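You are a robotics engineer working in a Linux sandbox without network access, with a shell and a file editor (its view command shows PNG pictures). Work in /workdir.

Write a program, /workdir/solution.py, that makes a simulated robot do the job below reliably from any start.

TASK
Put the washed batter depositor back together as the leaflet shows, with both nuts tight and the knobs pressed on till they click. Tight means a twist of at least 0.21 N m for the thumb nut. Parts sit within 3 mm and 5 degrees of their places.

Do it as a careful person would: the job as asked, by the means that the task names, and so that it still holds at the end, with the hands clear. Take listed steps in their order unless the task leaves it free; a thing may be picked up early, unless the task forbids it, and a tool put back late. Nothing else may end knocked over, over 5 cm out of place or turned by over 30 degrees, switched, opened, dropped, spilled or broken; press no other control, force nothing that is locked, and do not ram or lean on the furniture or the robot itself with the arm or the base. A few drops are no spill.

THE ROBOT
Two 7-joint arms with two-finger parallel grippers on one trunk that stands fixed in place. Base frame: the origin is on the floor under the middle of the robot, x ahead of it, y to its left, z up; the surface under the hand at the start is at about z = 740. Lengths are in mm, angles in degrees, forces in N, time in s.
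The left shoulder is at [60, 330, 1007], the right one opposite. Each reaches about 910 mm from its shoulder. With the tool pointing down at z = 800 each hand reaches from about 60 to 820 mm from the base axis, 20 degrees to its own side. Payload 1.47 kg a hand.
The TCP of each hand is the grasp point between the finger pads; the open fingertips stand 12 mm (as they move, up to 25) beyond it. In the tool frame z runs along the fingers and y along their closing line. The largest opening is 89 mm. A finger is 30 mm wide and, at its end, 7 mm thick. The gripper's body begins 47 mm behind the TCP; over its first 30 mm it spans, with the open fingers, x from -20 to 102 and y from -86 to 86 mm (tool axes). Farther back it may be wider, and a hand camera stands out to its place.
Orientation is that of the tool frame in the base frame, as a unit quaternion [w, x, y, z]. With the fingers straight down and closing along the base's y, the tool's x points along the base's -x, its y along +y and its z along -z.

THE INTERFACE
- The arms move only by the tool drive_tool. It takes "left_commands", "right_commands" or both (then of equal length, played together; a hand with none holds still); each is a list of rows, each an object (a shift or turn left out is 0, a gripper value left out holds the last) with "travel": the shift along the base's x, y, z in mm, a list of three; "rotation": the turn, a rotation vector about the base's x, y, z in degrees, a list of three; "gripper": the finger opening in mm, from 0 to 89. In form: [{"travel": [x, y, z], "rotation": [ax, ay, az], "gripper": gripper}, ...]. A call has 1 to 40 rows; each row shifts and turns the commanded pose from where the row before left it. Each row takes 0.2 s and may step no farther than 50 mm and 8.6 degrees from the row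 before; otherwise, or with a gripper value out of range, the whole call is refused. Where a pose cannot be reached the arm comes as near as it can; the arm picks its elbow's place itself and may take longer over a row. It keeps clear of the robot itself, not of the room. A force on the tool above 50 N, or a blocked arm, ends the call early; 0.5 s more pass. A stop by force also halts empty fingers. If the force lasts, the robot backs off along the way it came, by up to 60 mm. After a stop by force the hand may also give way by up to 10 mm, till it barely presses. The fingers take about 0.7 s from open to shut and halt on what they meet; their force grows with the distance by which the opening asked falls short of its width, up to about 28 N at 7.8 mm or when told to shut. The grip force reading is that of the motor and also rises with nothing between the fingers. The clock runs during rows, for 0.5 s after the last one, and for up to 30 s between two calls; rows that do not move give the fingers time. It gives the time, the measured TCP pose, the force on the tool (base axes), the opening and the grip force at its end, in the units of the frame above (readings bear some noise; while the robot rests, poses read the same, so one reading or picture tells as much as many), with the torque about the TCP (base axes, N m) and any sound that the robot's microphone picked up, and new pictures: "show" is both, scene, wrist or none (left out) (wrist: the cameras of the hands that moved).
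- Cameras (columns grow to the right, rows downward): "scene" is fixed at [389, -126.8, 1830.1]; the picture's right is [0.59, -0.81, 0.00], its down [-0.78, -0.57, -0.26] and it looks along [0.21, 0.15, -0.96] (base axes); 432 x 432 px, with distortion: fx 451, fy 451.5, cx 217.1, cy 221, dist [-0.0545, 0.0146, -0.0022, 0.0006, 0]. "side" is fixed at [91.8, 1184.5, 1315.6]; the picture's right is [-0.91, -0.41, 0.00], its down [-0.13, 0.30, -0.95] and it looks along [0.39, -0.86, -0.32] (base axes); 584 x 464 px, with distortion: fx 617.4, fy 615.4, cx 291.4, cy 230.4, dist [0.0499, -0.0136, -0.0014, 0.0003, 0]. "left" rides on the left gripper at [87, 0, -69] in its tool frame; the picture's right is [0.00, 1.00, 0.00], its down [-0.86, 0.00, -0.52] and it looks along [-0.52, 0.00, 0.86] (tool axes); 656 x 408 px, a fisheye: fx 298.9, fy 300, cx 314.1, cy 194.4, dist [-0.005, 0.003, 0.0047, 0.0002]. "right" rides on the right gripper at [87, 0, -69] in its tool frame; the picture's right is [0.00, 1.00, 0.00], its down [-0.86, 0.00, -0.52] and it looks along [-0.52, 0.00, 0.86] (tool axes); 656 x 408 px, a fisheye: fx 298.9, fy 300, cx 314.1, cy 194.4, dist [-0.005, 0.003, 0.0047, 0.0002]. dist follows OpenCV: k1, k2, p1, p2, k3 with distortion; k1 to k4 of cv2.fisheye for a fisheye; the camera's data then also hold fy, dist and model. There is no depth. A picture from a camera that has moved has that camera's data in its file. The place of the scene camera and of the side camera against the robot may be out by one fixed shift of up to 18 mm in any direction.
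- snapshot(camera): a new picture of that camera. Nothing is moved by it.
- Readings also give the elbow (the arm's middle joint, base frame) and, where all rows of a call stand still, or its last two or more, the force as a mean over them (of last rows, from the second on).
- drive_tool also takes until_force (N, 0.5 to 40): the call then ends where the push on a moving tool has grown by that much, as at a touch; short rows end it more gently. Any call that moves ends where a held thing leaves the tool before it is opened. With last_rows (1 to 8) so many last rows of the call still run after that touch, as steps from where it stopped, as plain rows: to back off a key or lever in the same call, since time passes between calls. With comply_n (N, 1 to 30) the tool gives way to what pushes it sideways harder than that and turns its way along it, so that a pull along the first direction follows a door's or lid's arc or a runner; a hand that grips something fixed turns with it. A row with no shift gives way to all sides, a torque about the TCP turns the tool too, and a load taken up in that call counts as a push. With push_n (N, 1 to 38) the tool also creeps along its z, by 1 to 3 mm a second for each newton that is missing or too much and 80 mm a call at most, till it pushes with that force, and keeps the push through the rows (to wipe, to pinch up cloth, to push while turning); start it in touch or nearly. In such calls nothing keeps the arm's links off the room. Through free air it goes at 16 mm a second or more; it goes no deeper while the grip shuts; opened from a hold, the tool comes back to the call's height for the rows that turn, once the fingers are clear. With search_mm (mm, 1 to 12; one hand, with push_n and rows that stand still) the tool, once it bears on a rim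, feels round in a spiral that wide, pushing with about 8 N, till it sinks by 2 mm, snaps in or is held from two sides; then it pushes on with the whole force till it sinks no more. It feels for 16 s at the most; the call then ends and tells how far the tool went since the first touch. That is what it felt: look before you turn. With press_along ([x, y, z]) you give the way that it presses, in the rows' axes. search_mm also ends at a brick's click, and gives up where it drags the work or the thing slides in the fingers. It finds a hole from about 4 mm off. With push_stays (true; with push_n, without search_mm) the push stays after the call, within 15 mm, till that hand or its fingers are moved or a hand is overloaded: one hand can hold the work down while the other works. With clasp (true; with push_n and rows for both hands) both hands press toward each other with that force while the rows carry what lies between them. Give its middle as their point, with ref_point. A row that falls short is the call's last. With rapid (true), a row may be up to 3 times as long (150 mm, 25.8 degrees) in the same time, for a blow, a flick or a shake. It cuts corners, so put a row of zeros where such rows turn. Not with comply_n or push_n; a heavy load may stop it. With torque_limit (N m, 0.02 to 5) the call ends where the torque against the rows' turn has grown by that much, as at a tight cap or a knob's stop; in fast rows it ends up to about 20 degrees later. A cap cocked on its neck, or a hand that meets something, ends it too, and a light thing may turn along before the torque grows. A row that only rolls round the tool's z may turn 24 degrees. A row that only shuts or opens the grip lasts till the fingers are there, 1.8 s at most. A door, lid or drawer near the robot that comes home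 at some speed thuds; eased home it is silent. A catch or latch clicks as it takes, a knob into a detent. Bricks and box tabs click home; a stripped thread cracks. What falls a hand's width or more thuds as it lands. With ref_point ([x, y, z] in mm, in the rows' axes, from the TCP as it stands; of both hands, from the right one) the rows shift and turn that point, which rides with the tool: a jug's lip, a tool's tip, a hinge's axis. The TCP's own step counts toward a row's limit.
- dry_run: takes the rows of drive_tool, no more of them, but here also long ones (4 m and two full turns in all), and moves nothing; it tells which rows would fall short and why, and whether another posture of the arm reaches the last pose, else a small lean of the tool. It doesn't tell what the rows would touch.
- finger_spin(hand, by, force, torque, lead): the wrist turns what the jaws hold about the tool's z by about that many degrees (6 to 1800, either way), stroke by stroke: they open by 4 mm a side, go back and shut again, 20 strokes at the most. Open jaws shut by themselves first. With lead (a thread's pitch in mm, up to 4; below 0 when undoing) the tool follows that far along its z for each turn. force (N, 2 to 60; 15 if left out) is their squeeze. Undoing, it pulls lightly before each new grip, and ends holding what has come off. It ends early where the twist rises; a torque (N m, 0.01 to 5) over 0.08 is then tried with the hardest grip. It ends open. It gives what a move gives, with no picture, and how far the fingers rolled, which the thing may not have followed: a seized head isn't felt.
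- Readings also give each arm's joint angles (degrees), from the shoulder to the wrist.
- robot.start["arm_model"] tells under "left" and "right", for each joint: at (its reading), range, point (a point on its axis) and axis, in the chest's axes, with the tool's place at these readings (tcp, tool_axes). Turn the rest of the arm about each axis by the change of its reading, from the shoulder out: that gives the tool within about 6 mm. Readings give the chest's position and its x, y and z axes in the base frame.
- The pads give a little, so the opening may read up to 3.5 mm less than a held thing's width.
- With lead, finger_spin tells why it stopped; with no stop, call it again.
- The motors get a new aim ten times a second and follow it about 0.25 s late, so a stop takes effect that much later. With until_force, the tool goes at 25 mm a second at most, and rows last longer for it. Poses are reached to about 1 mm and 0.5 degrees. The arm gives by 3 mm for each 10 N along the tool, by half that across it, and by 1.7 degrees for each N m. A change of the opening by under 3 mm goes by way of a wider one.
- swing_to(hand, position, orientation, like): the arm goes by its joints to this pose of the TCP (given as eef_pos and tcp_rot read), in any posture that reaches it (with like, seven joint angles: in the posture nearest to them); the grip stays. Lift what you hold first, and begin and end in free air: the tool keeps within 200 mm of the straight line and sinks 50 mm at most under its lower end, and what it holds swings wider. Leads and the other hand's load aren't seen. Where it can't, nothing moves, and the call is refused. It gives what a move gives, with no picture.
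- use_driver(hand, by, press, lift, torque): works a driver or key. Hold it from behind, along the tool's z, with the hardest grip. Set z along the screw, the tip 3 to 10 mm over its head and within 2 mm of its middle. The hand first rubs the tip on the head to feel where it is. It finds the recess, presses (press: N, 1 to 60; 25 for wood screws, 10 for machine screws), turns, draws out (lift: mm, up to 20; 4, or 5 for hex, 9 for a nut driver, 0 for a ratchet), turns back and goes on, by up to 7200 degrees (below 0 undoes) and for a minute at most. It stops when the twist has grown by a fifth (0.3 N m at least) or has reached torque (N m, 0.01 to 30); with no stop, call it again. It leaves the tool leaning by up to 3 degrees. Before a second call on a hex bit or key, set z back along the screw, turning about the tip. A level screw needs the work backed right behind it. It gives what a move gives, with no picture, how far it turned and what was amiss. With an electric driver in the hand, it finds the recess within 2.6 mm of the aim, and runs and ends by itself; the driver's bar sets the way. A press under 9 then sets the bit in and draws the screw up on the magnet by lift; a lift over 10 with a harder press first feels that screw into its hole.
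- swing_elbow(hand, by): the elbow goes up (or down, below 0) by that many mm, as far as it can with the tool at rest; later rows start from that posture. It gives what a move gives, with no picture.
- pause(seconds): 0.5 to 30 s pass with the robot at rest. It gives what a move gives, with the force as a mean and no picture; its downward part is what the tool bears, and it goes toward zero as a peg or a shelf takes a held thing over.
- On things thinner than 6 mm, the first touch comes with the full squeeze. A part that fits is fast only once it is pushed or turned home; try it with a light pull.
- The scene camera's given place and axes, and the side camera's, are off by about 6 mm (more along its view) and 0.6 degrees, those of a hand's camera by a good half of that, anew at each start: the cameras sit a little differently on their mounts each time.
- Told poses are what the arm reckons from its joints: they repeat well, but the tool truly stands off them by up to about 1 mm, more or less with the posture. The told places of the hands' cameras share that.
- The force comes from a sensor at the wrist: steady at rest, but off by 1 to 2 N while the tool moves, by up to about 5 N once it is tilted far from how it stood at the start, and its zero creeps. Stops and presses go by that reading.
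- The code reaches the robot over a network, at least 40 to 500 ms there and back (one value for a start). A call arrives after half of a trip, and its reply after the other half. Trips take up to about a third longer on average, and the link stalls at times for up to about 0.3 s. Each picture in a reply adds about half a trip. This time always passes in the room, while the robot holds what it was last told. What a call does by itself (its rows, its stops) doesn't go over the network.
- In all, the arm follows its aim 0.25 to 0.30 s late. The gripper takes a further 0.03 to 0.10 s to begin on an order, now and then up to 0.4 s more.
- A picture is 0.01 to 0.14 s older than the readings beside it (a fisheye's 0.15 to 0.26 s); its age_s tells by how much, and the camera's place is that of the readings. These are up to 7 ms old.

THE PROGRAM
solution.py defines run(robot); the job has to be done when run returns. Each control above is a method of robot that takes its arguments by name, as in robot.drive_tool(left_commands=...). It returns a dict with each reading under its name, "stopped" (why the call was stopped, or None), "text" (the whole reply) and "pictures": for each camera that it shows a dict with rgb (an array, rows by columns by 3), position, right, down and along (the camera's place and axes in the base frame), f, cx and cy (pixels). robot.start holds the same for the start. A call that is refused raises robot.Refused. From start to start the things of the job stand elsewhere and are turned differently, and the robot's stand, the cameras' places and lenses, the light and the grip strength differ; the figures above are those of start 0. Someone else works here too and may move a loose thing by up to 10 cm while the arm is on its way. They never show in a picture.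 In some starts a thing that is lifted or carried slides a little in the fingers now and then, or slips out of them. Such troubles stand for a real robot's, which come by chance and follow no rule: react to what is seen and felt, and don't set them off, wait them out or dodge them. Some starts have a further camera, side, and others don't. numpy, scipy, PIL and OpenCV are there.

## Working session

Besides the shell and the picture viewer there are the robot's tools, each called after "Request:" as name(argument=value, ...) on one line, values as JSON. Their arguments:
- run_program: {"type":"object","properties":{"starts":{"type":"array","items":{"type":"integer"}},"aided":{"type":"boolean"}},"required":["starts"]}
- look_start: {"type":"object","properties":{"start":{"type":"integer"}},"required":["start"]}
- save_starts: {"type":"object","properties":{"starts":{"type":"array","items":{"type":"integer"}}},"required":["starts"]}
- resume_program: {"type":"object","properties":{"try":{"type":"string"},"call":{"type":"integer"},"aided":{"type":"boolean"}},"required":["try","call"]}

Start 0 reads:
clock: 0.0
left_eef_pos: [361.5, 151.2, 1132.4]
left_tcp_rot: [0.0, 0.0, 1.0, 0.0]
left_wrist_force: [0.0, 0.0, 0.0]
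left_torque: [0.0, 0.0, 0.0]
left_width: 88.8
left_grasp_force: 0.0
left_joint angles: [60.4, -25.6, -21.7, 112.2, -9.2, 91.7, -139.7]
left_elbow: [36.1, 410.9, 1292.0]
right_eef_pos: [343.6, -187.4, 1106.9]
right_tcp_rot: [0.0, 0.0, 1.0, 0.0]
right_wrist_force: [0.0, 0.0, 0.0]
right_torque: [0.0, 0.0, 0.0]
right_width: 88.8
right_grasp_force: 0.0
right_joint angles: [63.3, -34.8, -24.9, 121.6, -13.9, 90.6, -137.8]
right_elbow: [22.0, -454.2, 1275.0]
chest position: [-0.1, -0.1, 1007.1]
chest axes: [[1.0, -0.0002, 0.0], [0.0002, 1.0, 0.0], [0.0, 0.0, 1.0]]
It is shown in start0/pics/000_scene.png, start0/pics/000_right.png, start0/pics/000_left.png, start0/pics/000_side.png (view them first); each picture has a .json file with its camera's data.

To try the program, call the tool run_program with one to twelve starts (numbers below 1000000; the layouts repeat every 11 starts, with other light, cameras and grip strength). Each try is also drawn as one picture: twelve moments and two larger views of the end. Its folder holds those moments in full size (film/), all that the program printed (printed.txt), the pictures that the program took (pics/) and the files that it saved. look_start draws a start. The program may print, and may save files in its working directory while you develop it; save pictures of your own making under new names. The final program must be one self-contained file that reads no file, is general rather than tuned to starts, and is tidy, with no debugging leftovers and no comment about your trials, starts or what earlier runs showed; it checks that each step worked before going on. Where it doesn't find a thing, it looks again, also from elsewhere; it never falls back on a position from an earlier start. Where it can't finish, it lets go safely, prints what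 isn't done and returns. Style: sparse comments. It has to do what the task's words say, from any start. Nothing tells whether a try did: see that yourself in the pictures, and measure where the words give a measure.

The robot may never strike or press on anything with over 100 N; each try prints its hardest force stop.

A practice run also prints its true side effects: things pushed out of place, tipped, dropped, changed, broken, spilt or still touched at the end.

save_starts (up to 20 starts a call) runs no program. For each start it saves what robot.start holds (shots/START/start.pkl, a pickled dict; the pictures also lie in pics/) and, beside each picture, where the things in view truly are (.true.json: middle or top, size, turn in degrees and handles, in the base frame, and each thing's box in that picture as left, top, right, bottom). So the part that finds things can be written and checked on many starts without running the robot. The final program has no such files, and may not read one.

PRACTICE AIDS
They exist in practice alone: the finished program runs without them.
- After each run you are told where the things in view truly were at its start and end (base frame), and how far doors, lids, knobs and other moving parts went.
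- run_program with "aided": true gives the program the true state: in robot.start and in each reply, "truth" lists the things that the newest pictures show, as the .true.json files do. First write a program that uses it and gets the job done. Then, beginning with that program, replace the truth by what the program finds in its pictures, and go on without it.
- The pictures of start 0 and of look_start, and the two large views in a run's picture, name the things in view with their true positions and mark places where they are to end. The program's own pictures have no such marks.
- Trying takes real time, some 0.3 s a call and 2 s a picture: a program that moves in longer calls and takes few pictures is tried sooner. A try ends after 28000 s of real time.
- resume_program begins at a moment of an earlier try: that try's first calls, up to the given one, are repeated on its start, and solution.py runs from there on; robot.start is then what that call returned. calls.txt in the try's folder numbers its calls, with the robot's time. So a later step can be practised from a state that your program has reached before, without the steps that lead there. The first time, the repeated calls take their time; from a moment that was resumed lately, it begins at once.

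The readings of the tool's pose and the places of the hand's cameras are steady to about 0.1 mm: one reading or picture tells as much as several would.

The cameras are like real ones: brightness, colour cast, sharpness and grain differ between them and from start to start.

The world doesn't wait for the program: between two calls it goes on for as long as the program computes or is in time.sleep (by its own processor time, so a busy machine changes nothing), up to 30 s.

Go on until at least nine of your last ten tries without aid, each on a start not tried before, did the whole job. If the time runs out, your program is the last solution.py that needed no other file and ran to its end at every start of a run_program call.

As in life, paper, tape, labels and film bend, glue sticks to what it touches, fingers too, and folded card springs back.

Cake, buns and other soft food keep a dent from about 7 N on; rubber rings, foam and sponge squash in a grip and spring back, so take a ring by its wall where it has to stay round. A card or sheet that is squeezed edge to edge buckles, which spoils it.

```bash
cd /workdir; ls -laR . | head -50; cat start0/pics/*.json; nproc; free -g; python3 -c "import cv2, numpy, scipy; print(cv2.__version__, numpy.__version__, scipy.__version__)"; pip list 2>/dev/null
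```

```text
.:
total 16
drwxr-xr-x  4 agent agent 4096 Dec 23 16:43 .
drwxr-xr-x 22 root  root  4096 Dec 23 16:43 ..
drwxr-xr-x  2 agent agent 4096 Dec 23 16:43 pics
drwxr-xr-x  3 agent agent 4096 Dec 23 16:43 start0

./pics:
total 8
drwxr-xr-x 2 agent agent 4096 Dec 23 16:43 .
drwxr-xr-x 4 agent agent 4096 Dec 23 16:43 ..

./start0:
total 12
drwxr-xr-x 3 agent agent 4096 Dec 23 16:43 .
drwxr-xr-x 4 agent agent 4096 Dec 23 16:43 ..
drwxr-xr-x 2 agent agent 4096 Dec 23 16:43 pics

./start0/pics:
total 1380
drwxr-xr-x 2 agent agent   4096 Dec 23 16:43 .
drwxr-xr-x 3 agent agent   4096 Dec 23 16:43 ..
-rw-r--r-- 1 agent agent    269 Jan  1  1970 000_left.json
-rw-r--r-- 1 agent agent 395388 Jan  1  1970 000_left.png
-rw-r--r-- 1 agent agent    269 Jan  1  1970 000_right.json
-rw-r--r-- 1 agent agent 351792 Jan  1  1970 000_right.png
-rw-r--r-- 1 agent agent    274 Jan  1  1970 000_scene.json
-rw-r--r-- 1 agent agent 279535 Jan  1  1970 000_scene.png
-rw-r--r-- 1 agent agent    276 Jan  1  1970 000_side.json
-rw-r--r-- 1 agent agent 354282 Jan  1  1970 000_side.png
{"position": [274.3, 151.6, 1201.5], "right": [-0.0003, 1.0, -0.0004], "down": [0.8556, 0.0005, 0.5176], "along": [0.5176, -0.0002, -0.8556], "f": 298.9, "cx": 314.1, "cy": 194.4, "fy": 300.0, "dist": [-0.005, 0.003, 0.0047, 0.0002], "model": "fisheye", "age_s": 0.189}{"position": [256.9, -187.3, 1177.0], "right": [-0.0007, 1.0, -0.0002], "down": [0.8559, 0.0007, 0.5171], "along": [0.5171, 0.0002, -0.8559], "f": 298.9, "cx": 314.1, "cy": 194.4, "fy": 300.0, "dist": [-0.005, 0.003, 0.0047, 0.0002], "model": "fisheye", "age_s": 0.164}{"position": [389.0, -126.8, 1830.1], "right": [0.5898, -0.8076, 0.0], "down": [-0.7793, -0.5691, -0.2624], "along": [0.2119, 0.1548, -0.965], "f": 451.0, "cx": 217.1, "cy": 221.0, "fy":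 451.5, "dist": [-0.0545, 0.0146, -0.0022, 0.0006, 0], "model": "radial", "age_s": 0.11}{"position": [91.8, 1184.5, 1315.6], "right": [-0.9116, -0.4111, 0.0], "down": [-0.1335, 0.2961, -0.9458], "along": [0.3888, -0.8622, -0.3248], "f": 617.4, "cx": 291.4, "cy": 230.4, "fy": 615.4, "dist": [0.0499, -0.0136, -0.0014, 0.0003, 0], "model": "radial", "age_s": 0.095}2
               total        used        free      shared  buff/cache   available
Mem:               3           0           3           0           0           3
Swap:              0           0           0
4.12.0 2.3.5 1.16.1
```

View /workdir/start0/pics/000_scene.png

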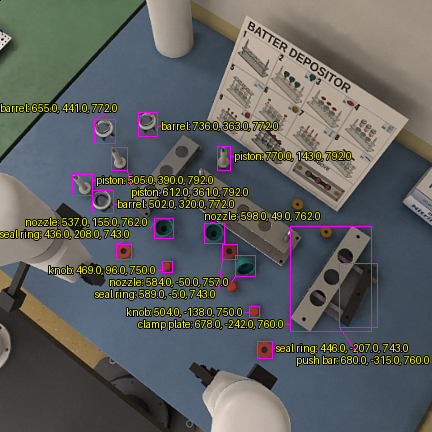

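View /workdir/start0/pics/000_right.png

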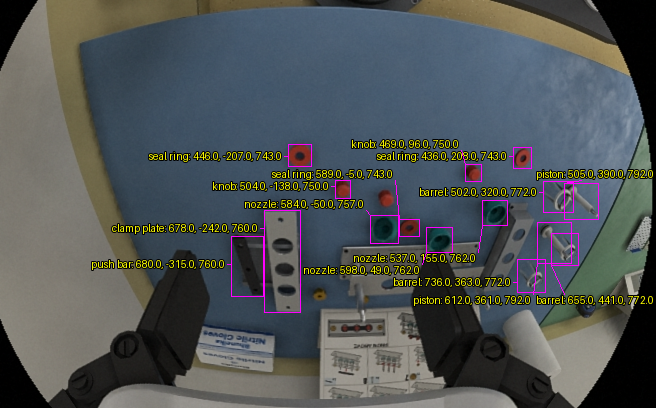

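View /workdir/start0/pics/000_left.png

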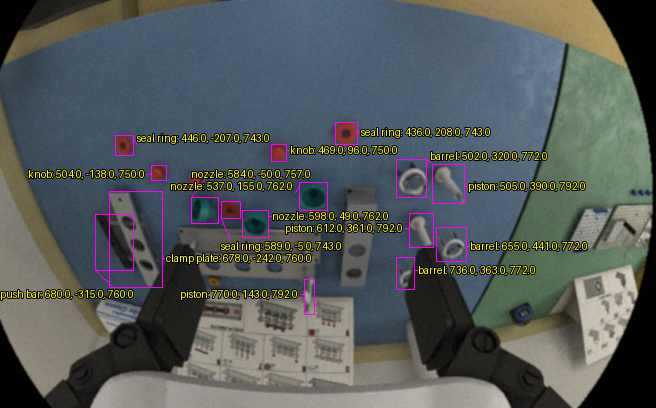

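View /workdir/start0/pics/000_side.png

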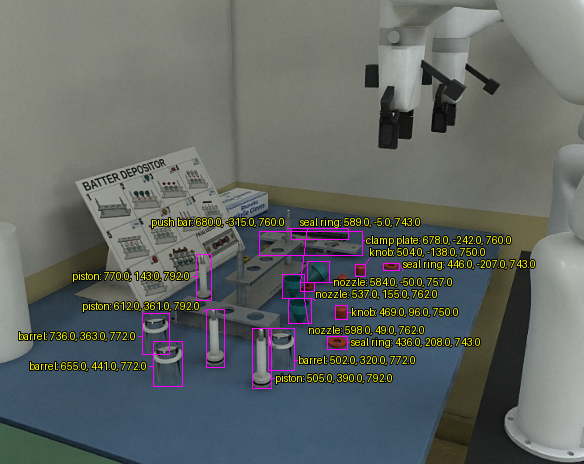

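Request:
save_starts(starts=[0,1,2,3,4,5,6,7,8,9,10])

```text
shots/0: start.pkl, pics/000_scene.true.json, pics/000_right.true.json, pics/000_left.true.json, pics/000_side.true.json
shots/1: start.pkl, pics/000_scene.true.json, pics/000_right.true.json, pics/000_left.true.json, pics/000_side.true.json
shots/2: start.pkl, pics/000_scene.true.json, pics/000_right.true.json, pics/000_left.true.json, pics/000_side.true.json
shots/3: start.pkl, pics/000_scene.true.json, pics/000_right.true.json, pics/000_left.true.json, pics/000_side.true.json
shots/4: start.pkl, pics/000_scene.true.json, pics/000_right.true.json, pics/000_left.true.json, pics/000_side.true.json
shots/5: start.pkl, pics/000_scene.true.json, pics/000_right.true.json, pics/000_left.true.json, pics/000_side.true.json
shots/6: start.pkl, pics/000_scene.true.json, pics/000_right.true.json, pics/000_left.true.json, pics/000_side.true.json
shots/7: start.pkl, pics/000_scene.true.json, pics/000_right.true.json, pics/000_left.true.json, pics/000_side.true.json
shots/8: start.pkl, pics/000_scene.true.json, pics/000_right.true.json, pics/000_left.true.json, pics/000_side.true.json
shots/9: start.pkl, pics/000_scene.true.json, pics/000_right.true.json, pics/000_left.true.json, pics/000_side.true.json
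shots/10: start.pkl, pics/000_scene.true.json, pics/000_right.true.json, pics/000_left.true.json, pics/000_side.true.json
```

```bash
cd /workdir; ls shots/0/pics; for c in scene right left side; do echo $c; cat shots/0/pics/000_$c.true.json; echo; done; python3 -c "
import pickle
d=pickle.load(open('shots/0/start.pkl','rb'))
for k,v in d.items():
    if k=='pictures':
        for c,p in v.items(): print(c,{a:(b if a!='rgb' else b.shape) for a,b in p.items()})
    else: print(k,':',v)
"
```

```text
000_left.json
000_left.png
000_left.true.json
000_right.json
000_right.png
000_right.true.json
000_scene.json
000_scene.png
000_scene.true.json
000_side.json
000_side.png
000_side.true.json
scene
{"time_s": 0.0, "things": [{"name": "nozzle", "centre": [584.0, -50.0, 757.0], "size": [46.0, 46.0, 44.0], "yaw": 10.0, "tilt": 59, "foot_top_z": [719.0, 794.0], "box": [235, 255, 255, 276]}, {"name": "seal ring", "centre": [436.0, 208.0, 743.0], "size": [37.0, 37.0, 6.0], "yaw": -164.0, "tilt": 0, "foot_top_z": [740.0, 746.0], "box": [116, 244, 131, 259]}, {"name": "barrel", "centre": [502.0, 320.0, 772.0], "size": [46.0, 46.0, 64.0], "yaw": 96.0, "tilt": 0, "foot_top_z": [740.0, 804.0], "box": [92, 190, 113, 213]}, {"name": "piston", "centre": [505.0, 390.0, 792.0], "size": [31.0, 31.0, 105.0], "yaw": -132.0, "tilt": 0, "foot_top_z": [740.0, 845.0], "box": [72, 174, 92, 195]}, {"name": "nozzle", "centre": [537.0, 155.0, 762.0], "size": [46.0, 46.0, 44.0], "yaw": 76.0, "tilt": 0, "foot_top_z": [740.0, 784.0], "box": [154, 218, 173, 238]}, {"name": "seal ring", "centre": [446.0, -207.0, 743.0], "size": [37.0, 37.0, 6.0], "yaw": 72.0, "tilt": 0, "foot_top_z": [740.0, 746.0], "box": [257, 341, 272, 358]}, {"name": "barrel", "centre": [655.0, 441.0, 772.0], "size": [46.0, 46.0, 64.0],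 "yaw": 47.0, "tilt": 0, "foot_top_z": [740.0, 804.0], "box": [94, 119, 115, 143]}, {"name": "piston", "centre": [612.0, 361.0, 792.0], "size": [31.0, 31.0, 105.0], "yaw": 122.0, "tilt": 0, "foot_top_z": [740.0, 845.0], "box": [111, 147, 127, 170]}, {"name": "nozzle", "centre": [598.0, 49.0, 762.0], "size": [46.0, 46.0, 44.0], "yaw": 139.0, "tilt": 0, "foot_top_z": [740.0, 784.0], "box": [204, 223, 224, 243]}, {"name": "seal ring", "centre": [589.0, -5.0, 743.0], "size": [37.0, 37.0, 6.0], "yaw": 10.0, "tilt": 0, "foot_top_z": [740.0, 746.0], "box": [222, 244, 237, 259]}, {"name": "barrel", "centre": [736.0, 363.0, 772.0], "size": [46.0, 46.0, 64.0], "yaw": -138.0, "tilt": 0, "foot_top_z": [740.0, 804.0], "box": [138, 112, 157, 136]}, {"name": "piston", "centre": [770.0, 143.0, 792.0], "size": [31.0, 31.0, 105.0], "yaw": 53.0, "tilt": 0, "foot_top_z": [740.0, 845.0], "box": [217, 146, 230, 170]}, {"name": "clamp plate", "centre": [678.0, -242.0, 760.0], "size": [276.0, 54.0, 8.0], "yaw": 0.0, "tilt": 0, "foot_top_z": [756.0, 764.0], "box": [290, 226, 371, 331]}, {"name": "push bar", "centre": [680.0, -315.0, 760.0], "size": [160.0, 24.0, 8.0], "yaw": 6.0, "tilt": 0, "foot_top_z": [756.0, 764.0], "box": [339, 263, 377, 327]}, {"name": "knob", "centre": [504.0, -138.0, 750.0], "size": [24.0, 24.0, 21.0], "yaw": 168.0, "tilt": 0, "foot_top_z": [740.0, 761.0], "box": [249, 306, 259, 317]}, {"name": "knob", "centre": [469.0, 96.0, 750.0], "size": [24.0, 24.0, 21.0], "yaw": -28.0, "tilt": 0, "foot_top_z": [740.0, 761.0], "box": [162, 261, 172, 272]}]}
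right
{"time_s": 0.0, "things": [{"name": "nozzle", "centre": [584.0, -50.0, 757.0], "size": [46.0, 46.0, 44.0], "yaw": 10.0, "tilt": 59, "foot_top_z": [719.0, 794.0], "box": [370, 215, 398, 243]}, {"name": "seal ring", "centre": [436.0, 208.0, 743.0], "size": [37.0, 37.0, 6.0], "yaw": -164.0, "tilt": 0, "foot_top_z": [740.0, 746.0], "box": [513, 147, 531, 168]}, {"name": "barrel", "centre": [502.0, 320.0, 772.0], "size": [46.0, 46.0, 64.0], "yaw": 96.0, "tilt": 0, "foot_top_z": [740.0, 804.0], "box": [543, 181, 573, 212]}, {"name": "piston", "centre": [505.0, 390.0, 792.0], "size": [31.0, 31.0, 105.0], "yaw": -132.0, "tilt": 0, "foot_top_z": [740.0, 845.0], "box": [564, 183, 598, 219]}, {"name": "nozzle", "centre": [537.0, 155.0, 762.0], "size": [46.0, 46.0, 44.0], "yaw": 76.0, "tilt": 0, "foot_top_z": [740.0, 784.0], "box": [482, 200, 507, 225]}, {"name": "seal ring", "centre": [446.0, -207.0, 743.0], "size": [37.0, 37.0, 6.0], "yaw": 72.0, "tilt": 0, "foot_top_z": [740.0, 746.0], "box": [288, 144, 311, 166]}, {"name": "barrel", "centre": [655.0, 441.0, 772.0], "size": [46.0, 46.0, 64.0], "yaw": 47.0, "tilt": 0, "foot_top_z": [740.0, 804.0], "box": [551, 233, 578, 265]}, {"name": "piston", "centre": [612.0, 361.0, 792.0], "size": [31.0, 31.0, 105.0], "yaw": 122.0, "tilt": 0, "foot_top_z": [740.0, 845.0], "box": [537, 222, 571, 263]}, {"name": "nozzle", "centre": [598.0, 49.0, 762.0], "size": [46.0, 46.0, 44.0], "yaw": 139.0, "tilt": 0, "foot_top_z": [740.0, 784.0], "box": [426, 227, 452, 252]}, {"name": "seal ring", "centre": [589.0, -5.0, 743.0], "size": [37.0, 37.0, 6.0], "yaw": 10.0, "tilt": 0, "foot_top_z": [740.0, 746.0], "box": [399, 219, 419, 236]}, {"name": "barrel", "centre": [736.0, 363.0, 772.0], "size": [46.0, 46.0, 64.0], "yaw": -138.0, "tilt": 0, "foot_top_z":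 [740.0, 804.0], "box": [517, 259, 545, 292]}, {"name": "piston", "centre": [770.0, 143.0, 792.0], "size": [31.0, 31.0, 105.0], "yaw": 53.0, "tilt": 0, "foot_top_z": [740.0, 845.0]}, {"name": "clamp plate", "centre": [678.0, -242.0, 760.0], "size": [276.0, 54.0, 8.0], "yaw": 0.0, "tilt": 0, "foot_top_z": [756.0, 764.0], "box": [264, 210, 300, 312]}, {"name": "push bar", "centre": [680.0, -315.0, 760.0], "size": [160.0, 24.0, 8.0], "yaw": 6.0, "tilt": 0, "foot_top_z": [756.0, 764.0], "box": [231, 236, 263, 296]}, {"name": "knob", "centre": [504.0, -138.0, 750.0], "size": [24.0, 24.0, 21.0], "yaw": 168.0, "tilt": 0, "foot_top_z": [740.0, 761.0], "box": [335, 180, 350, 198]}, {"name": "knob", "centre": [469.0, 96.0, 750.0], "size": [24.0, 24.0, 21.0], "yaw": -28.0, "tilt": 0, "foot_top_z": [740.0, 761.0], "box": [465, 164, 481, 181]}]}
left
{"time_s": 0.0, "things": [{"name": "nozzle", "centre": [584.0, -50.0, 757.0], "size": [46.0, 46.0, 44.0], "yaw": 10.0, "tilt": 59, "foot_top_z": [719.0, 794.0], "box": [191, 197, 218, 223]}, {"name": "seal ring", "centre": [436.0, 208.0, 743.0], "size": [37.0, 37.0, 6.0], "yaw": -164.0, "tilt": 0, "foot_top_z": [740.0, 746.0], "box": [335, 122, 357, 144]}, {"name": "barrel", "centre": [502.0, 320.0, 772.0], "size": [46.0, 46.0, 64.0], "yaw": 96.0, "tilt": 0, "foot_top_z": [740.0, 804.0], "box": [396, 159, 426, 197]}, {"name": "piston", "centre": [505.0, 390.0, 792.0], "size": [31.0, 31.0, 105.0], "yaw": -132.0, "tilt": 0, "foot_top_z": [740.0, 845.0], "box": [432, 164, 464, 203]}, {"name": "nozzle", "centre": [537.0, 155.0, 762.0], "size": [46.0, 46.0, 44.0], "yaw": 76.0, "tilt": 0, "foot_top_z": [740.0, 784.0], "box": [299, 182, 327, 210]}, {"name": "seal ring", "centre": [446.0, -207.0, 743.0], "size": [37.0, 37.0, 6.0], "yaw": 72.0,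 "tilt": 0, "foot_top_z": [740.0, 746.0], "box": [115, 135, 133, 155]}, {"name": "barrel", "centre": [655.0, 441.0, 772.0], "size": [46.0, 46.0, 64.0], "yaw": 47.0, "tilt": 0, "foot_top_z": [740.0, 804.0], "box": [436, 227, 466, 261]}, {"name": "piston", "centre": [612.0, 361.0, 792.0], "size": [31.0, 31.0, 105.0], "yaw": 122.0, "tilt": 0, "foot_top_z": [740.0, 845.0], "box": [409, 213, 433, 247]}, {"name": "nozzle", "centre": [598.0, 49.0, 762.0], "size": [46.0, 46.0, 44.0], "yaw": 139.0, "tilt": 0, "foot_top_z": [740.0, 784.0], "box": [242, 210, 268, 237]}, {"name": "seal ring", "centre": [589.0, -5.0, 743.0], "size": [37.0, 37.0, 6.0], "yaw": 10.0, "tilt": 0, "foot_top_z": [740.0, 746.0], "box": [221, 201, 240, 218]}, {"name": "barrel", "centre": [736.0, 363.0, 772.0], "size": [46.0, 46.0, 64.0], "yaw": -138.0, "tilt": 0, "foot_top_z": [740.0, 804.0], "box": [396, 257, 414, 289]}, {"name": "piston", "centre": [770.0, 143.0, 792.0], "size": [31.0, 31.0, 105.0], "yaw": 53.0, "tilt": 0, "foot_top_z": [740.0, 845.0], "box": [304, 279, 314, 314]}, {"name": "clamp plate", "centre": [678.0, -242.0, 760.0], "size": [276.0, 54.0, 8.0], "yaw": 0.0, "tilt": 0, "foot_top_z": [756.0, 764.0], "box": [109, 191, 162, 287]}, {"name": "push bar", "centre": [680.0, -315.0, 760.0], "size": [160.0, 24.0, 8.0], "yaw": 6.0, "tilt": 0, "foot_top_z": [756.0, 764.0], "box": [95, 214, 133, 270]}, {"name": "knob", "centre": [504.0, -138.0, 750.0], "size": [24.0, 24.0, 21.0], "yaw": 168.0, "tilt": 0, "foot_top_z": [740.0, 761.0], "box": [151, 165, 166, 180]}, {"name": "knob", "centre": [469.0, 96.0, 750.0], "size": [24.0, 24.0, 21.0], "yaw": -28.0, "tilt": 0, "foot_top_z": [740.0, 761.0], "box": [271, 144, 286, 161]}]}
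side
{"time_s": 0.0, "things": [{"name": "nozzle", "centre": [584.0, -50.0, 757.0], "size": [46.0, 46.0, 44.0], "yaw": 10.0, "tilt": 59, "foot_top_z": [719.0, 794.0], "box": [307, 261, 329, 282]}, {"name": "seal ring", "centre": [436.0, 208.0, 743.0], "size": [37.0, 37.0, 6.0], "yaw": -164.0, "tilt": 0, "foot_top_z": [740.0, 746.0], "box": [327, 336, 347, 349]}, {"name": "barrel", "centre": [502.0, 320.0, 772.0], "size": [46.0, 46.0, 64.0], "yaw": 96.0, "tilt": 0, "foot_top_z": [740.0, 804.0], "box": [268, 328, 294, 370]}, {"name": "piston", "centre": [505.0, 390.0, 792.0], "size": [31.0, 31.0, 105.0], "yaw": -132.0, "tilt": 0, "foot_top_z": [740.0, 845.0], "box": [252, 328, 271, 388]}, {"name": "nozzle", "centre": [537.0, 155.0, 762.0], "size": [46.0, 46.0, 44.0], "yaw": 76.0, "tilt": 0, "foot_top_z": [740.0, 784.0], "box": [288, 298, 311, 323]}, {"name": "seal ring", "centre": [446.0, -207.0, 743.0], "size": [37.0, 37.0, 6.0], "yaw": 72.0, "tilt": 0, "foot_top_z": [740.0, 746.0], "box": [383, 263, 399, 270]}, {"name": "barrel", "centre": [655.0, 441.0, 772.0], "size": [46.0, 46.0, 64.0], "yaw": 47.0, "tilt": 0, "foot_top_z": [740.0, 804.0], "box": [153, 341, 182, 386]}, {"name": "piston", "centre": [612.0, 361.0, 792.0], "size": [31.0, 31.0, 105.0], "yaw": 122.0, "tilt": 0, "foot_top_z": [740.0, 845.0], "box": [206, 309, 224, 367]}, {"name": "nozzle", "centre": [598.0, 49.0, 762.0], "size": [46.0, 46.0, 44.0], "yaw": 139.0, "tilt": 0, "foot_top_z": [740.0, 784.0], "box": [282, 274, 304, 298]}, {"name": "seal ring", "centre": [589.0, -5.0, 743.0], "size": [37.0, 37.0, 6.0], "yaw": 10.0, "tilt": 0, "foot_top_z": [740.0, 746.0], "box": [300, 282, 314, 291]}, {"name": "barrel", "centre": [736.0, 363.0, 772.0], "size": [46.0, 46.0, 64.0], "yaw": -138.0, "tilt": 0, "foot_top_z":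 [740.0, 804.0], "box": [142, 313, 169, 354]}, {"name": "piston", "centre": [770.0, 143.0, 792.0], "size": [31.0, 31.0, 105.0], "yaw": 53.0, "tilt": 0, "foot_top_z": [740.0, 845.0], "box": [196, 254, 211, 300]}, {"name": "clamp plate", "centre": [678.0, -242.0, 760.0], "size": [276.0, 54.0, 8.0], "yaw": 0.0, "tilt": 0, "foot_top_z": [756.0, 764.0], "box": [259, 231, 362, 255]}, {"name": "push bar", "centre": [680.0, -315.0, 760.0], "size": [160.0, 24.0, 8.0], "yaw": 6.0, "tilt": 0, "foot_top_z": [756.0, 764.0], "box": [291, 228, 348, 239]}, {"name": "knob", "centre": [504.0, -138.0, 750.0], "size": [24.0, 24.0, 21.0], "yaw": 168.0, "tilt": 0, "foot_top_z": [740.0, 761.0], "box": [355, 264, 365, 276]}, {"name": "knob", "centre": [469.0, 96.0, 750.0], "size": [24.0, 24.0, 21.0], "yaw": -28.0, "tilt": 0, "foot_top_z": [740.0, 761.0], "box": [335, 305, 347, 319]}]}
stopped : None
text : clock: 0.0
left_eef_pos: [361.5, 151.2, 1132.4]
left_tcp_rot: [0.0, 0.0, 1.0, 0.0]
left_wrist_force: [0.0, 0.0, 0.0]
left_torque: [0.0, 0.0, 0.0]
left_width: 88.8
left_grasp_force: 0.0
left_joint angles: [60.4, -25.6, -21.7, 112.2, -9.2, 91.7, -139.7]
left_elbow: [36.1, 410.9, 1292.0]
right_eef_pos: [343.6, -187.4, 1106.9]
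right_tcp_rot: [0.0, 0.0, 1.0, 0.0]
right_wrist_force: [0.0, 0.0, 0.0]
right_torque: [0.0, 0.0, 0.0]
right_width: 88.8
right_grasp_force: 0.0
right_joint angles: [63.3, -34.8, -24.9, 121.6, -13.9, 90.6, -137.8]
right_elbow: [22.0, -454.2, 1275.0]
chest position: [-0.1, -0.1, 1007.1]
chest axes: [[1.0, -0.0002, 0.0], [0.0002, 1.0, 0.0], [0.0, 0.0, 1.0]]
clock : 0.0
left_eef_pos : [361.5, 151.2, 1132.4]
left_tcp_rot : [0.0, 0.0, 1.0, 0.0]
left_wrist_force : [0.0, 0.0, 0.0]
left_torque : [0.0, 0.0, 0.0]
left_width : 88.8
left_grasp_force : 0.0
left_joint angles : [60.4, -25.6, -21.7, 112.2, -9.2, 91.7, -139.7]
left_elbow : [36.1, 410.9, 1292.0]
right_eef_pos : [343.6, -187.4, 1106.9]
right_tcp_rot : [0.0, 0.0, 1.0, 0.0]
right_wrist_force : [0.0, 0.0, 0.0]
right_torque : [0.0, 0.0, 0.0]
right_width : 88.8
right_grasp_force : 0.0
right_joint angles : [63.3, -34.8, -24.9, 121.6, -13.9, 90.6, -137.8]
right_elbow : [22.0, -454.2, 1275.0]
chest position : [-0.1, -0.1, 1007.1]
chest axes : [[1.0, -0.0002, 0.0], [0.0002, 1.0, 0.0], [0.0, 0.0, 1.0]]
scene {'position': array([ 389. , -126.8, 1830.1]), 'right': array([ 0.5898, -0.8076,  0.    ]), 'down': array([-0.7793, -0.5691, -0.2624]), 'along': array([ 0.2119,  0.1548, -0.965 ]), 'f': 451.0, 'cx': 217.1, 'cy': 221.0, 'fy': 451.5, 'dist': array([-0.0545,  0.0146, -0.0022,  0.0006,  0.    ]), 'model': 'radial', 'age_s': 0.11, 'rgb': (432, 432, 3)}
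right {'position': array([ 256.9, -187.3, 1177. ]), 'right': array([-7.e-04,  1.e+00, -2.e-04]), 'down': array([8.559e-01, 7.000e-04, 5.171e-01]), 'along': array([ 5.171e-01,  2.000e-04, -8.559e-01]), 'f': 298.9, 'cx': 314.1, 'cy': 194.4, 'fy': 300.0, 'dist': array([-0.005 ,  0.003 ,  0.0047,  0.0002]), 'model': 'fisheye', 'age_s': 0.164, 'rgb': (408, 656, 3)}
left {'position': array([ 274.3,  151.6, 1201.5]), 'right': array([-3.e-04,  1.e+00, -4.e-04]), 'down': array([8.556e-01, 5.000e-04, 5.176e-01]), 'along': array([ 5.176e-01, -2.000e-04, -8.556e-01]), 'f': 298.9, 'cx': 314.1, 'cy': 194.4, 'fy': 300.0, 'dist': array([-0.005 ,  0.003 ,  0.0047,  0.0002]), 'model': 'fisheye', 'age_s': 0.189, 'rgb': (408, 656, 3)}
side {'position': array([  91.8, 1184.5, 1315.6]), 'right': array([-0.9116, -0.4111,  0.    ]), 'down': array([-0.1335,  0.2961, -0.9458]), 'along': array([ 0.3888, -0.8622, -0.3248]), 'f': 617.4, 'cx': 291.4, 'cy': 230.4, 'fy': 615.4, 'dist': array([ 0.0499, -0.0136, -0.0014,  0.0003,  0.    ]), 'model': 'radial', 'age_s': 0.095, 'rgb': (464, 584, 3)}
arm_model : {'left': {'at': [60.37, -25.58, -21.72, 112.2, -9.2, 91.69, -139.67], 'range': [[-175.0, 175.0], [-116.0, 118.0], [-175.0, 175.0], [-3.0, 181.0], [-175.0, 175.0], [-95.0, 178.0], [-175.0, 175.0]], 'point': [[60.0, 330.0, 0.0], [60.0, 330.0, 0.0], [-2.5, 439.9, 264.3], [36.1, 411.3, 285.3], [303.3, 200.7, 372.3], [303.3, 200.7, 372.3], [361.4, 151.5, 275.3]], 'axis': [[0.0, 0.0, -1.0], [0.8692, 0.4945, 0.0], [0.2135, -0.3753, -0.902], [0.6425, 0.7495, -0.1597], [-0.7621, 0.6468, -0.0305], [0.6471, 0.7624, 0.0001], [-0.0009, 0.0006, 1.0]], 'slides': [False, False, False, False, False, False, False], 'tcp': [361.5, 151.4, 125.5], 'tool_axes': [[-1.0, -0.0002, -0.0009], [-0.0002, 1.0, -0.0006], [0.0009,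 -0.0006, -1.0]]}, 'right': {'at': [63.29, -34.81, -24.89, 121.6, -13.9, 90.62, -137.75], 'range': [[-175.0, 175.0], [-116.0, 118.0], [-175.0, 175.0], [-3.0, 181.0], [-175.0, 175.0], [-95.0, 178.0], [-175.0, 175.0]], 'point': [[60.0, -330.0, 0.0], [60.0, -330.0, 0.0], [-15.2, -479.4, 240.6], [22.1, -454.4, 267.8], [287.5, -238.4, 346.7], [287.5, -238.4, 346.7], [343.7, -187.2, 249.7]], 'axis': [[0.0, 0.0, 1.0], [-0.8933, 0.4495, 0.0], [-0.2566, -0.5099, 0.8211], [-0.6549, 0.7165, 0.2403], [0.7399, 0.6727, 0.0108], [-0.6727, 0.7399, 0.0001], [0.0, 0.0, -1.0]], 'slides': [False, False, False, False, False, False, False], 'tcp': [343.7, -187.2, 99.9], 'tool_axes': [[-1.0, -0.0005, 0.0], [-0.0005, 1.0, 0.0001], [0.0, 0.0, -1.0]]}}
```

```bash
cd /workdir; mkdir -p v; cat > up.py <<'E'
import sys,cv2
def up(src,dst,s=3,box=None):
    im=cv2.imread(src)
    if box: im=im[box[1]:box[3],box[0]:box[2]]
    cv2.imwrite(dst,cv2.resize(im,None,fx=s,fy=s,interpolation=cv2.INTER_CUBIC))
if __name__=='__main__':
    a=sys.argv
    up(a[1],a[2],float(a[3]),[int(x) for x in a[4:8]] if len(a)>4 else None)
E
python3 up.py shots/0/pics/000_scene.png v/a.png 3; python3 up.py shots/0/pics/000_side.png v/b.png 3.5 50 130 450 420; python3 up.py shots/0/pics/000_right.png v/c.png 3 150 100 620 408
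```

```text
(no output)
```

View /workdir/v/a.png

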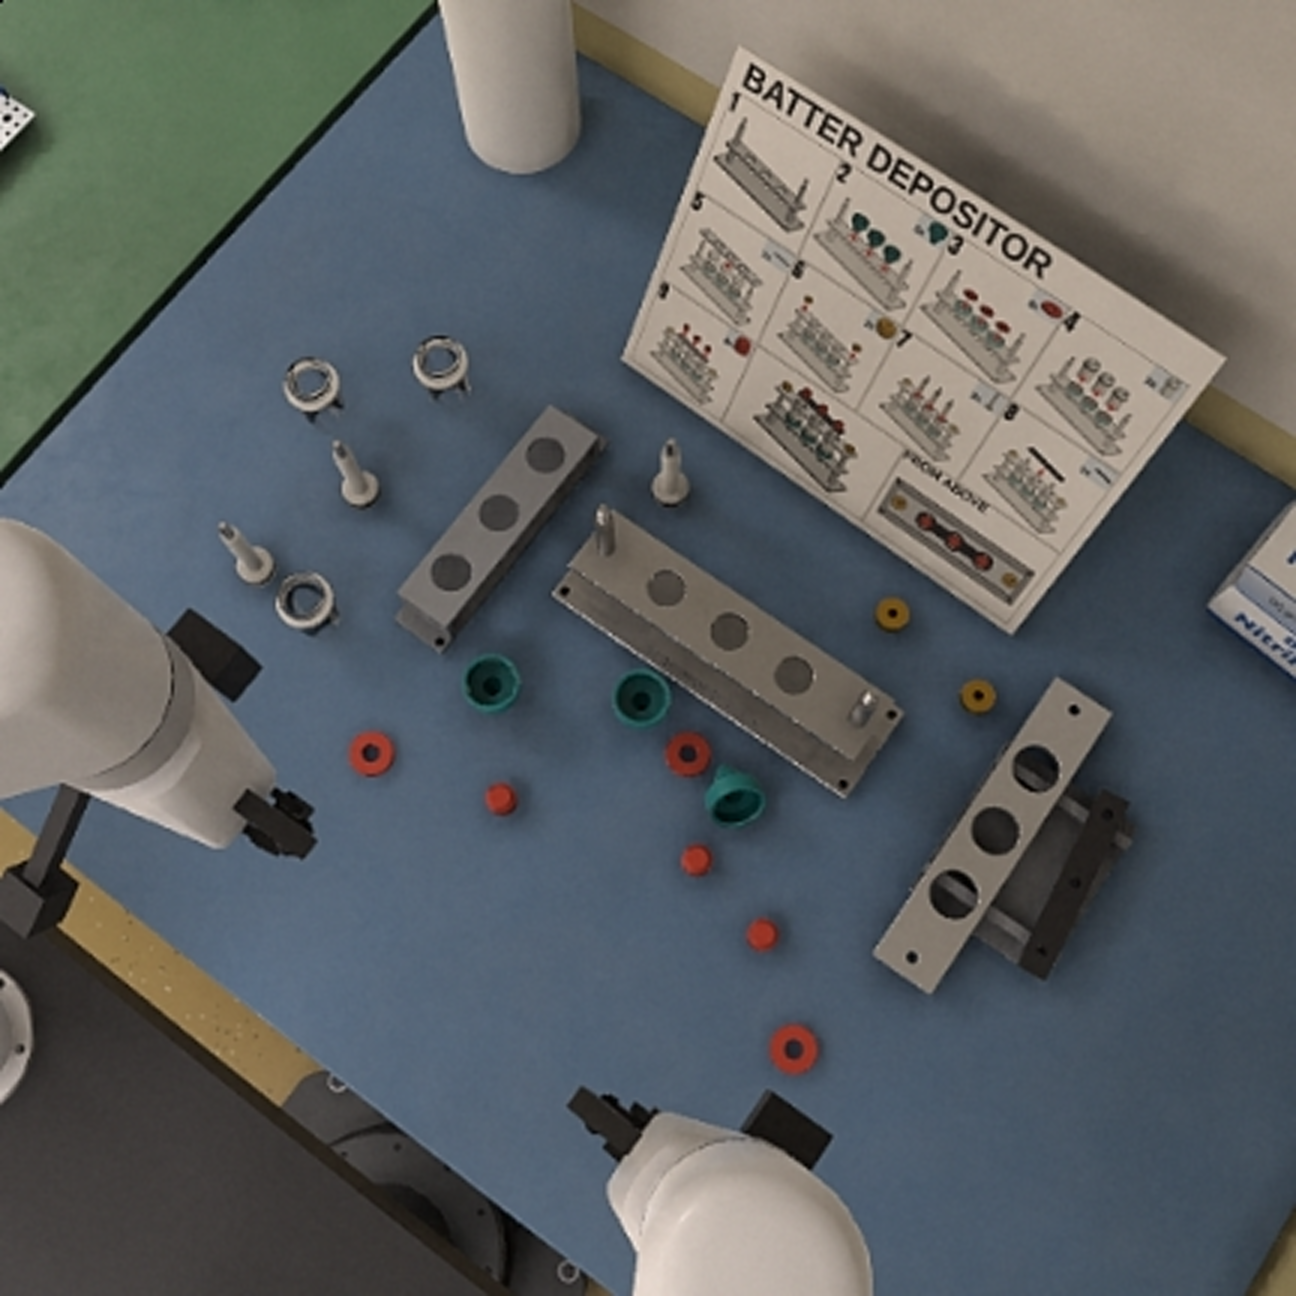

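View /workdir/v/b.png

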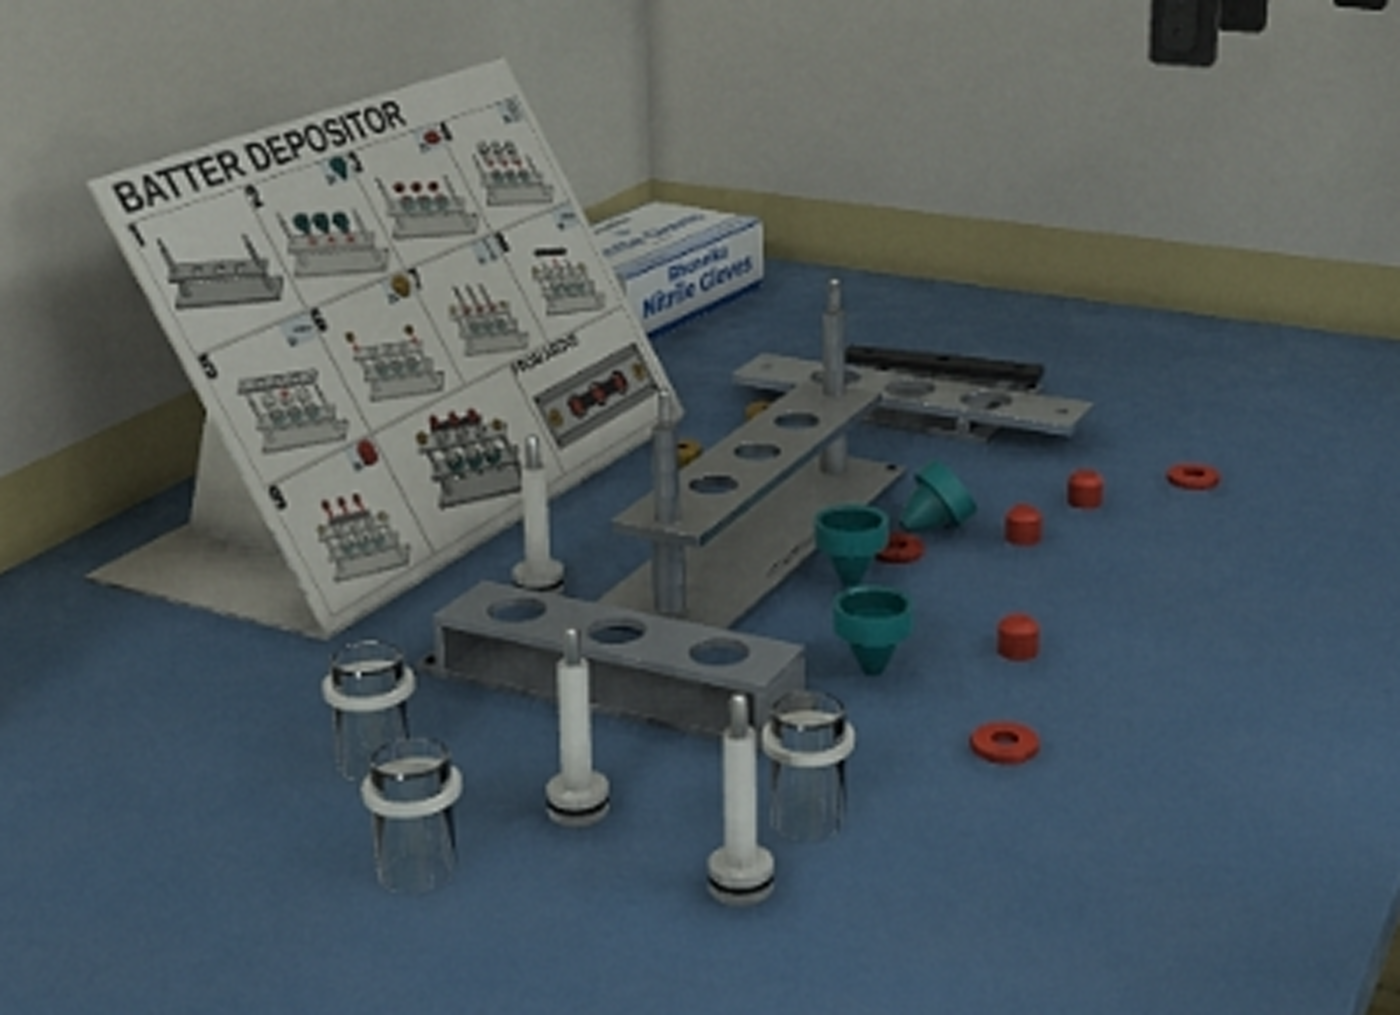

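View /workdir/v/c.png

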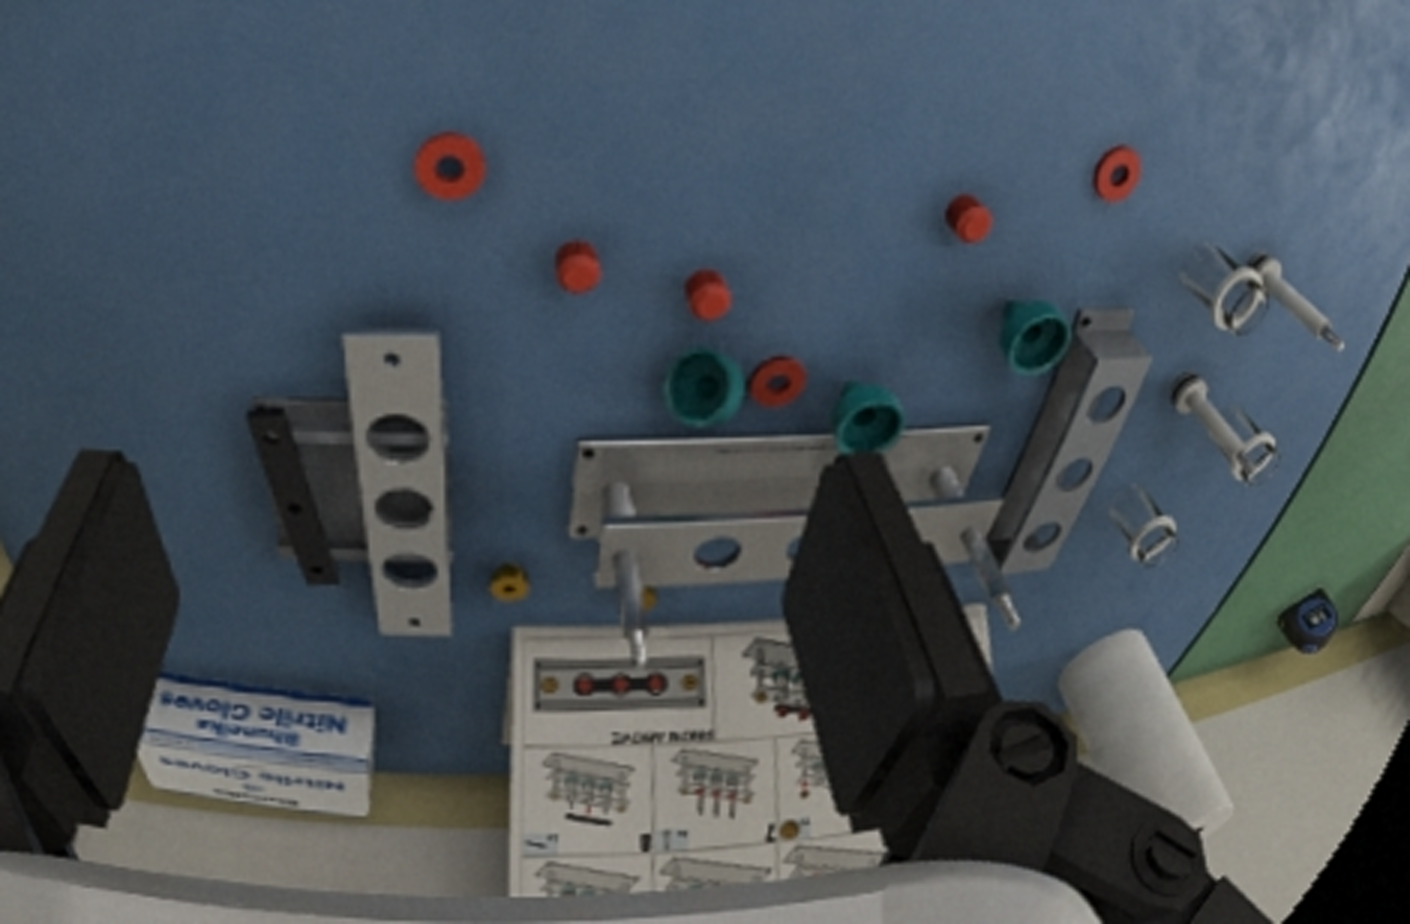

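```bash
cd /workdir; cat > m.py <<'E'
import cv2,numpy as np,json,pickle
for g,ids in enumerate([(1,2,3,4),(5,6,7,8),(9,10,0,0)]):
    ims=[cv2.resize(cv2.imread(f'shots/{i}/pics/000_scene.png'),None,fx=1.8,fy=1.8,interpolation=cv2.INTER_CUBIC) for i in ids]
    cv2.imwrite(f'v/m{g}.png',np.vstack([np.hstack(ims[:2]),np.hstack(ims[2:])]))
for i in range(11):
    d=pickle.load(open(f'shots/{i}/start.pkl','rb'))
    print('start',i,d['left_eef_pos'],d['right_eef_pos'],d['chest position'],d['scene']['position'],d['scene']['along'],d['scene']['f'], 'side' in d, d['left']['f'],d['left']['cx'],d['left']['cy'])
    T={}
    for c in ['scene','left','right','side']:
        try:
            for t in json.load(open(f'shots/{i}/pics/000_{c}.true.json'))['things']:
                T[(t['name'],tuple(t['centre']))]=t
        except Exception as e: pass
    for k in sorted(T): t=T[k]; print('   ',t['name'],t['centre'],t['size'],t['yaw'],t['tilt'])
E
python3 m.py
```

```text
Traceback (most recent call last):
  File "/workdir/m.py", line 7, in <module>
    print('start',i,d['left_eef_pos'],d['right_eef_pos'],d['chest position'],d['scene']['position'],d['scene']['along'],d['scene']['f'], 'side' in d, d['left']['f'],d['left']['cx'],d['left']['cy'])
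                                                                             ~^^^^^^^^^
KeyError: 'scene'
```

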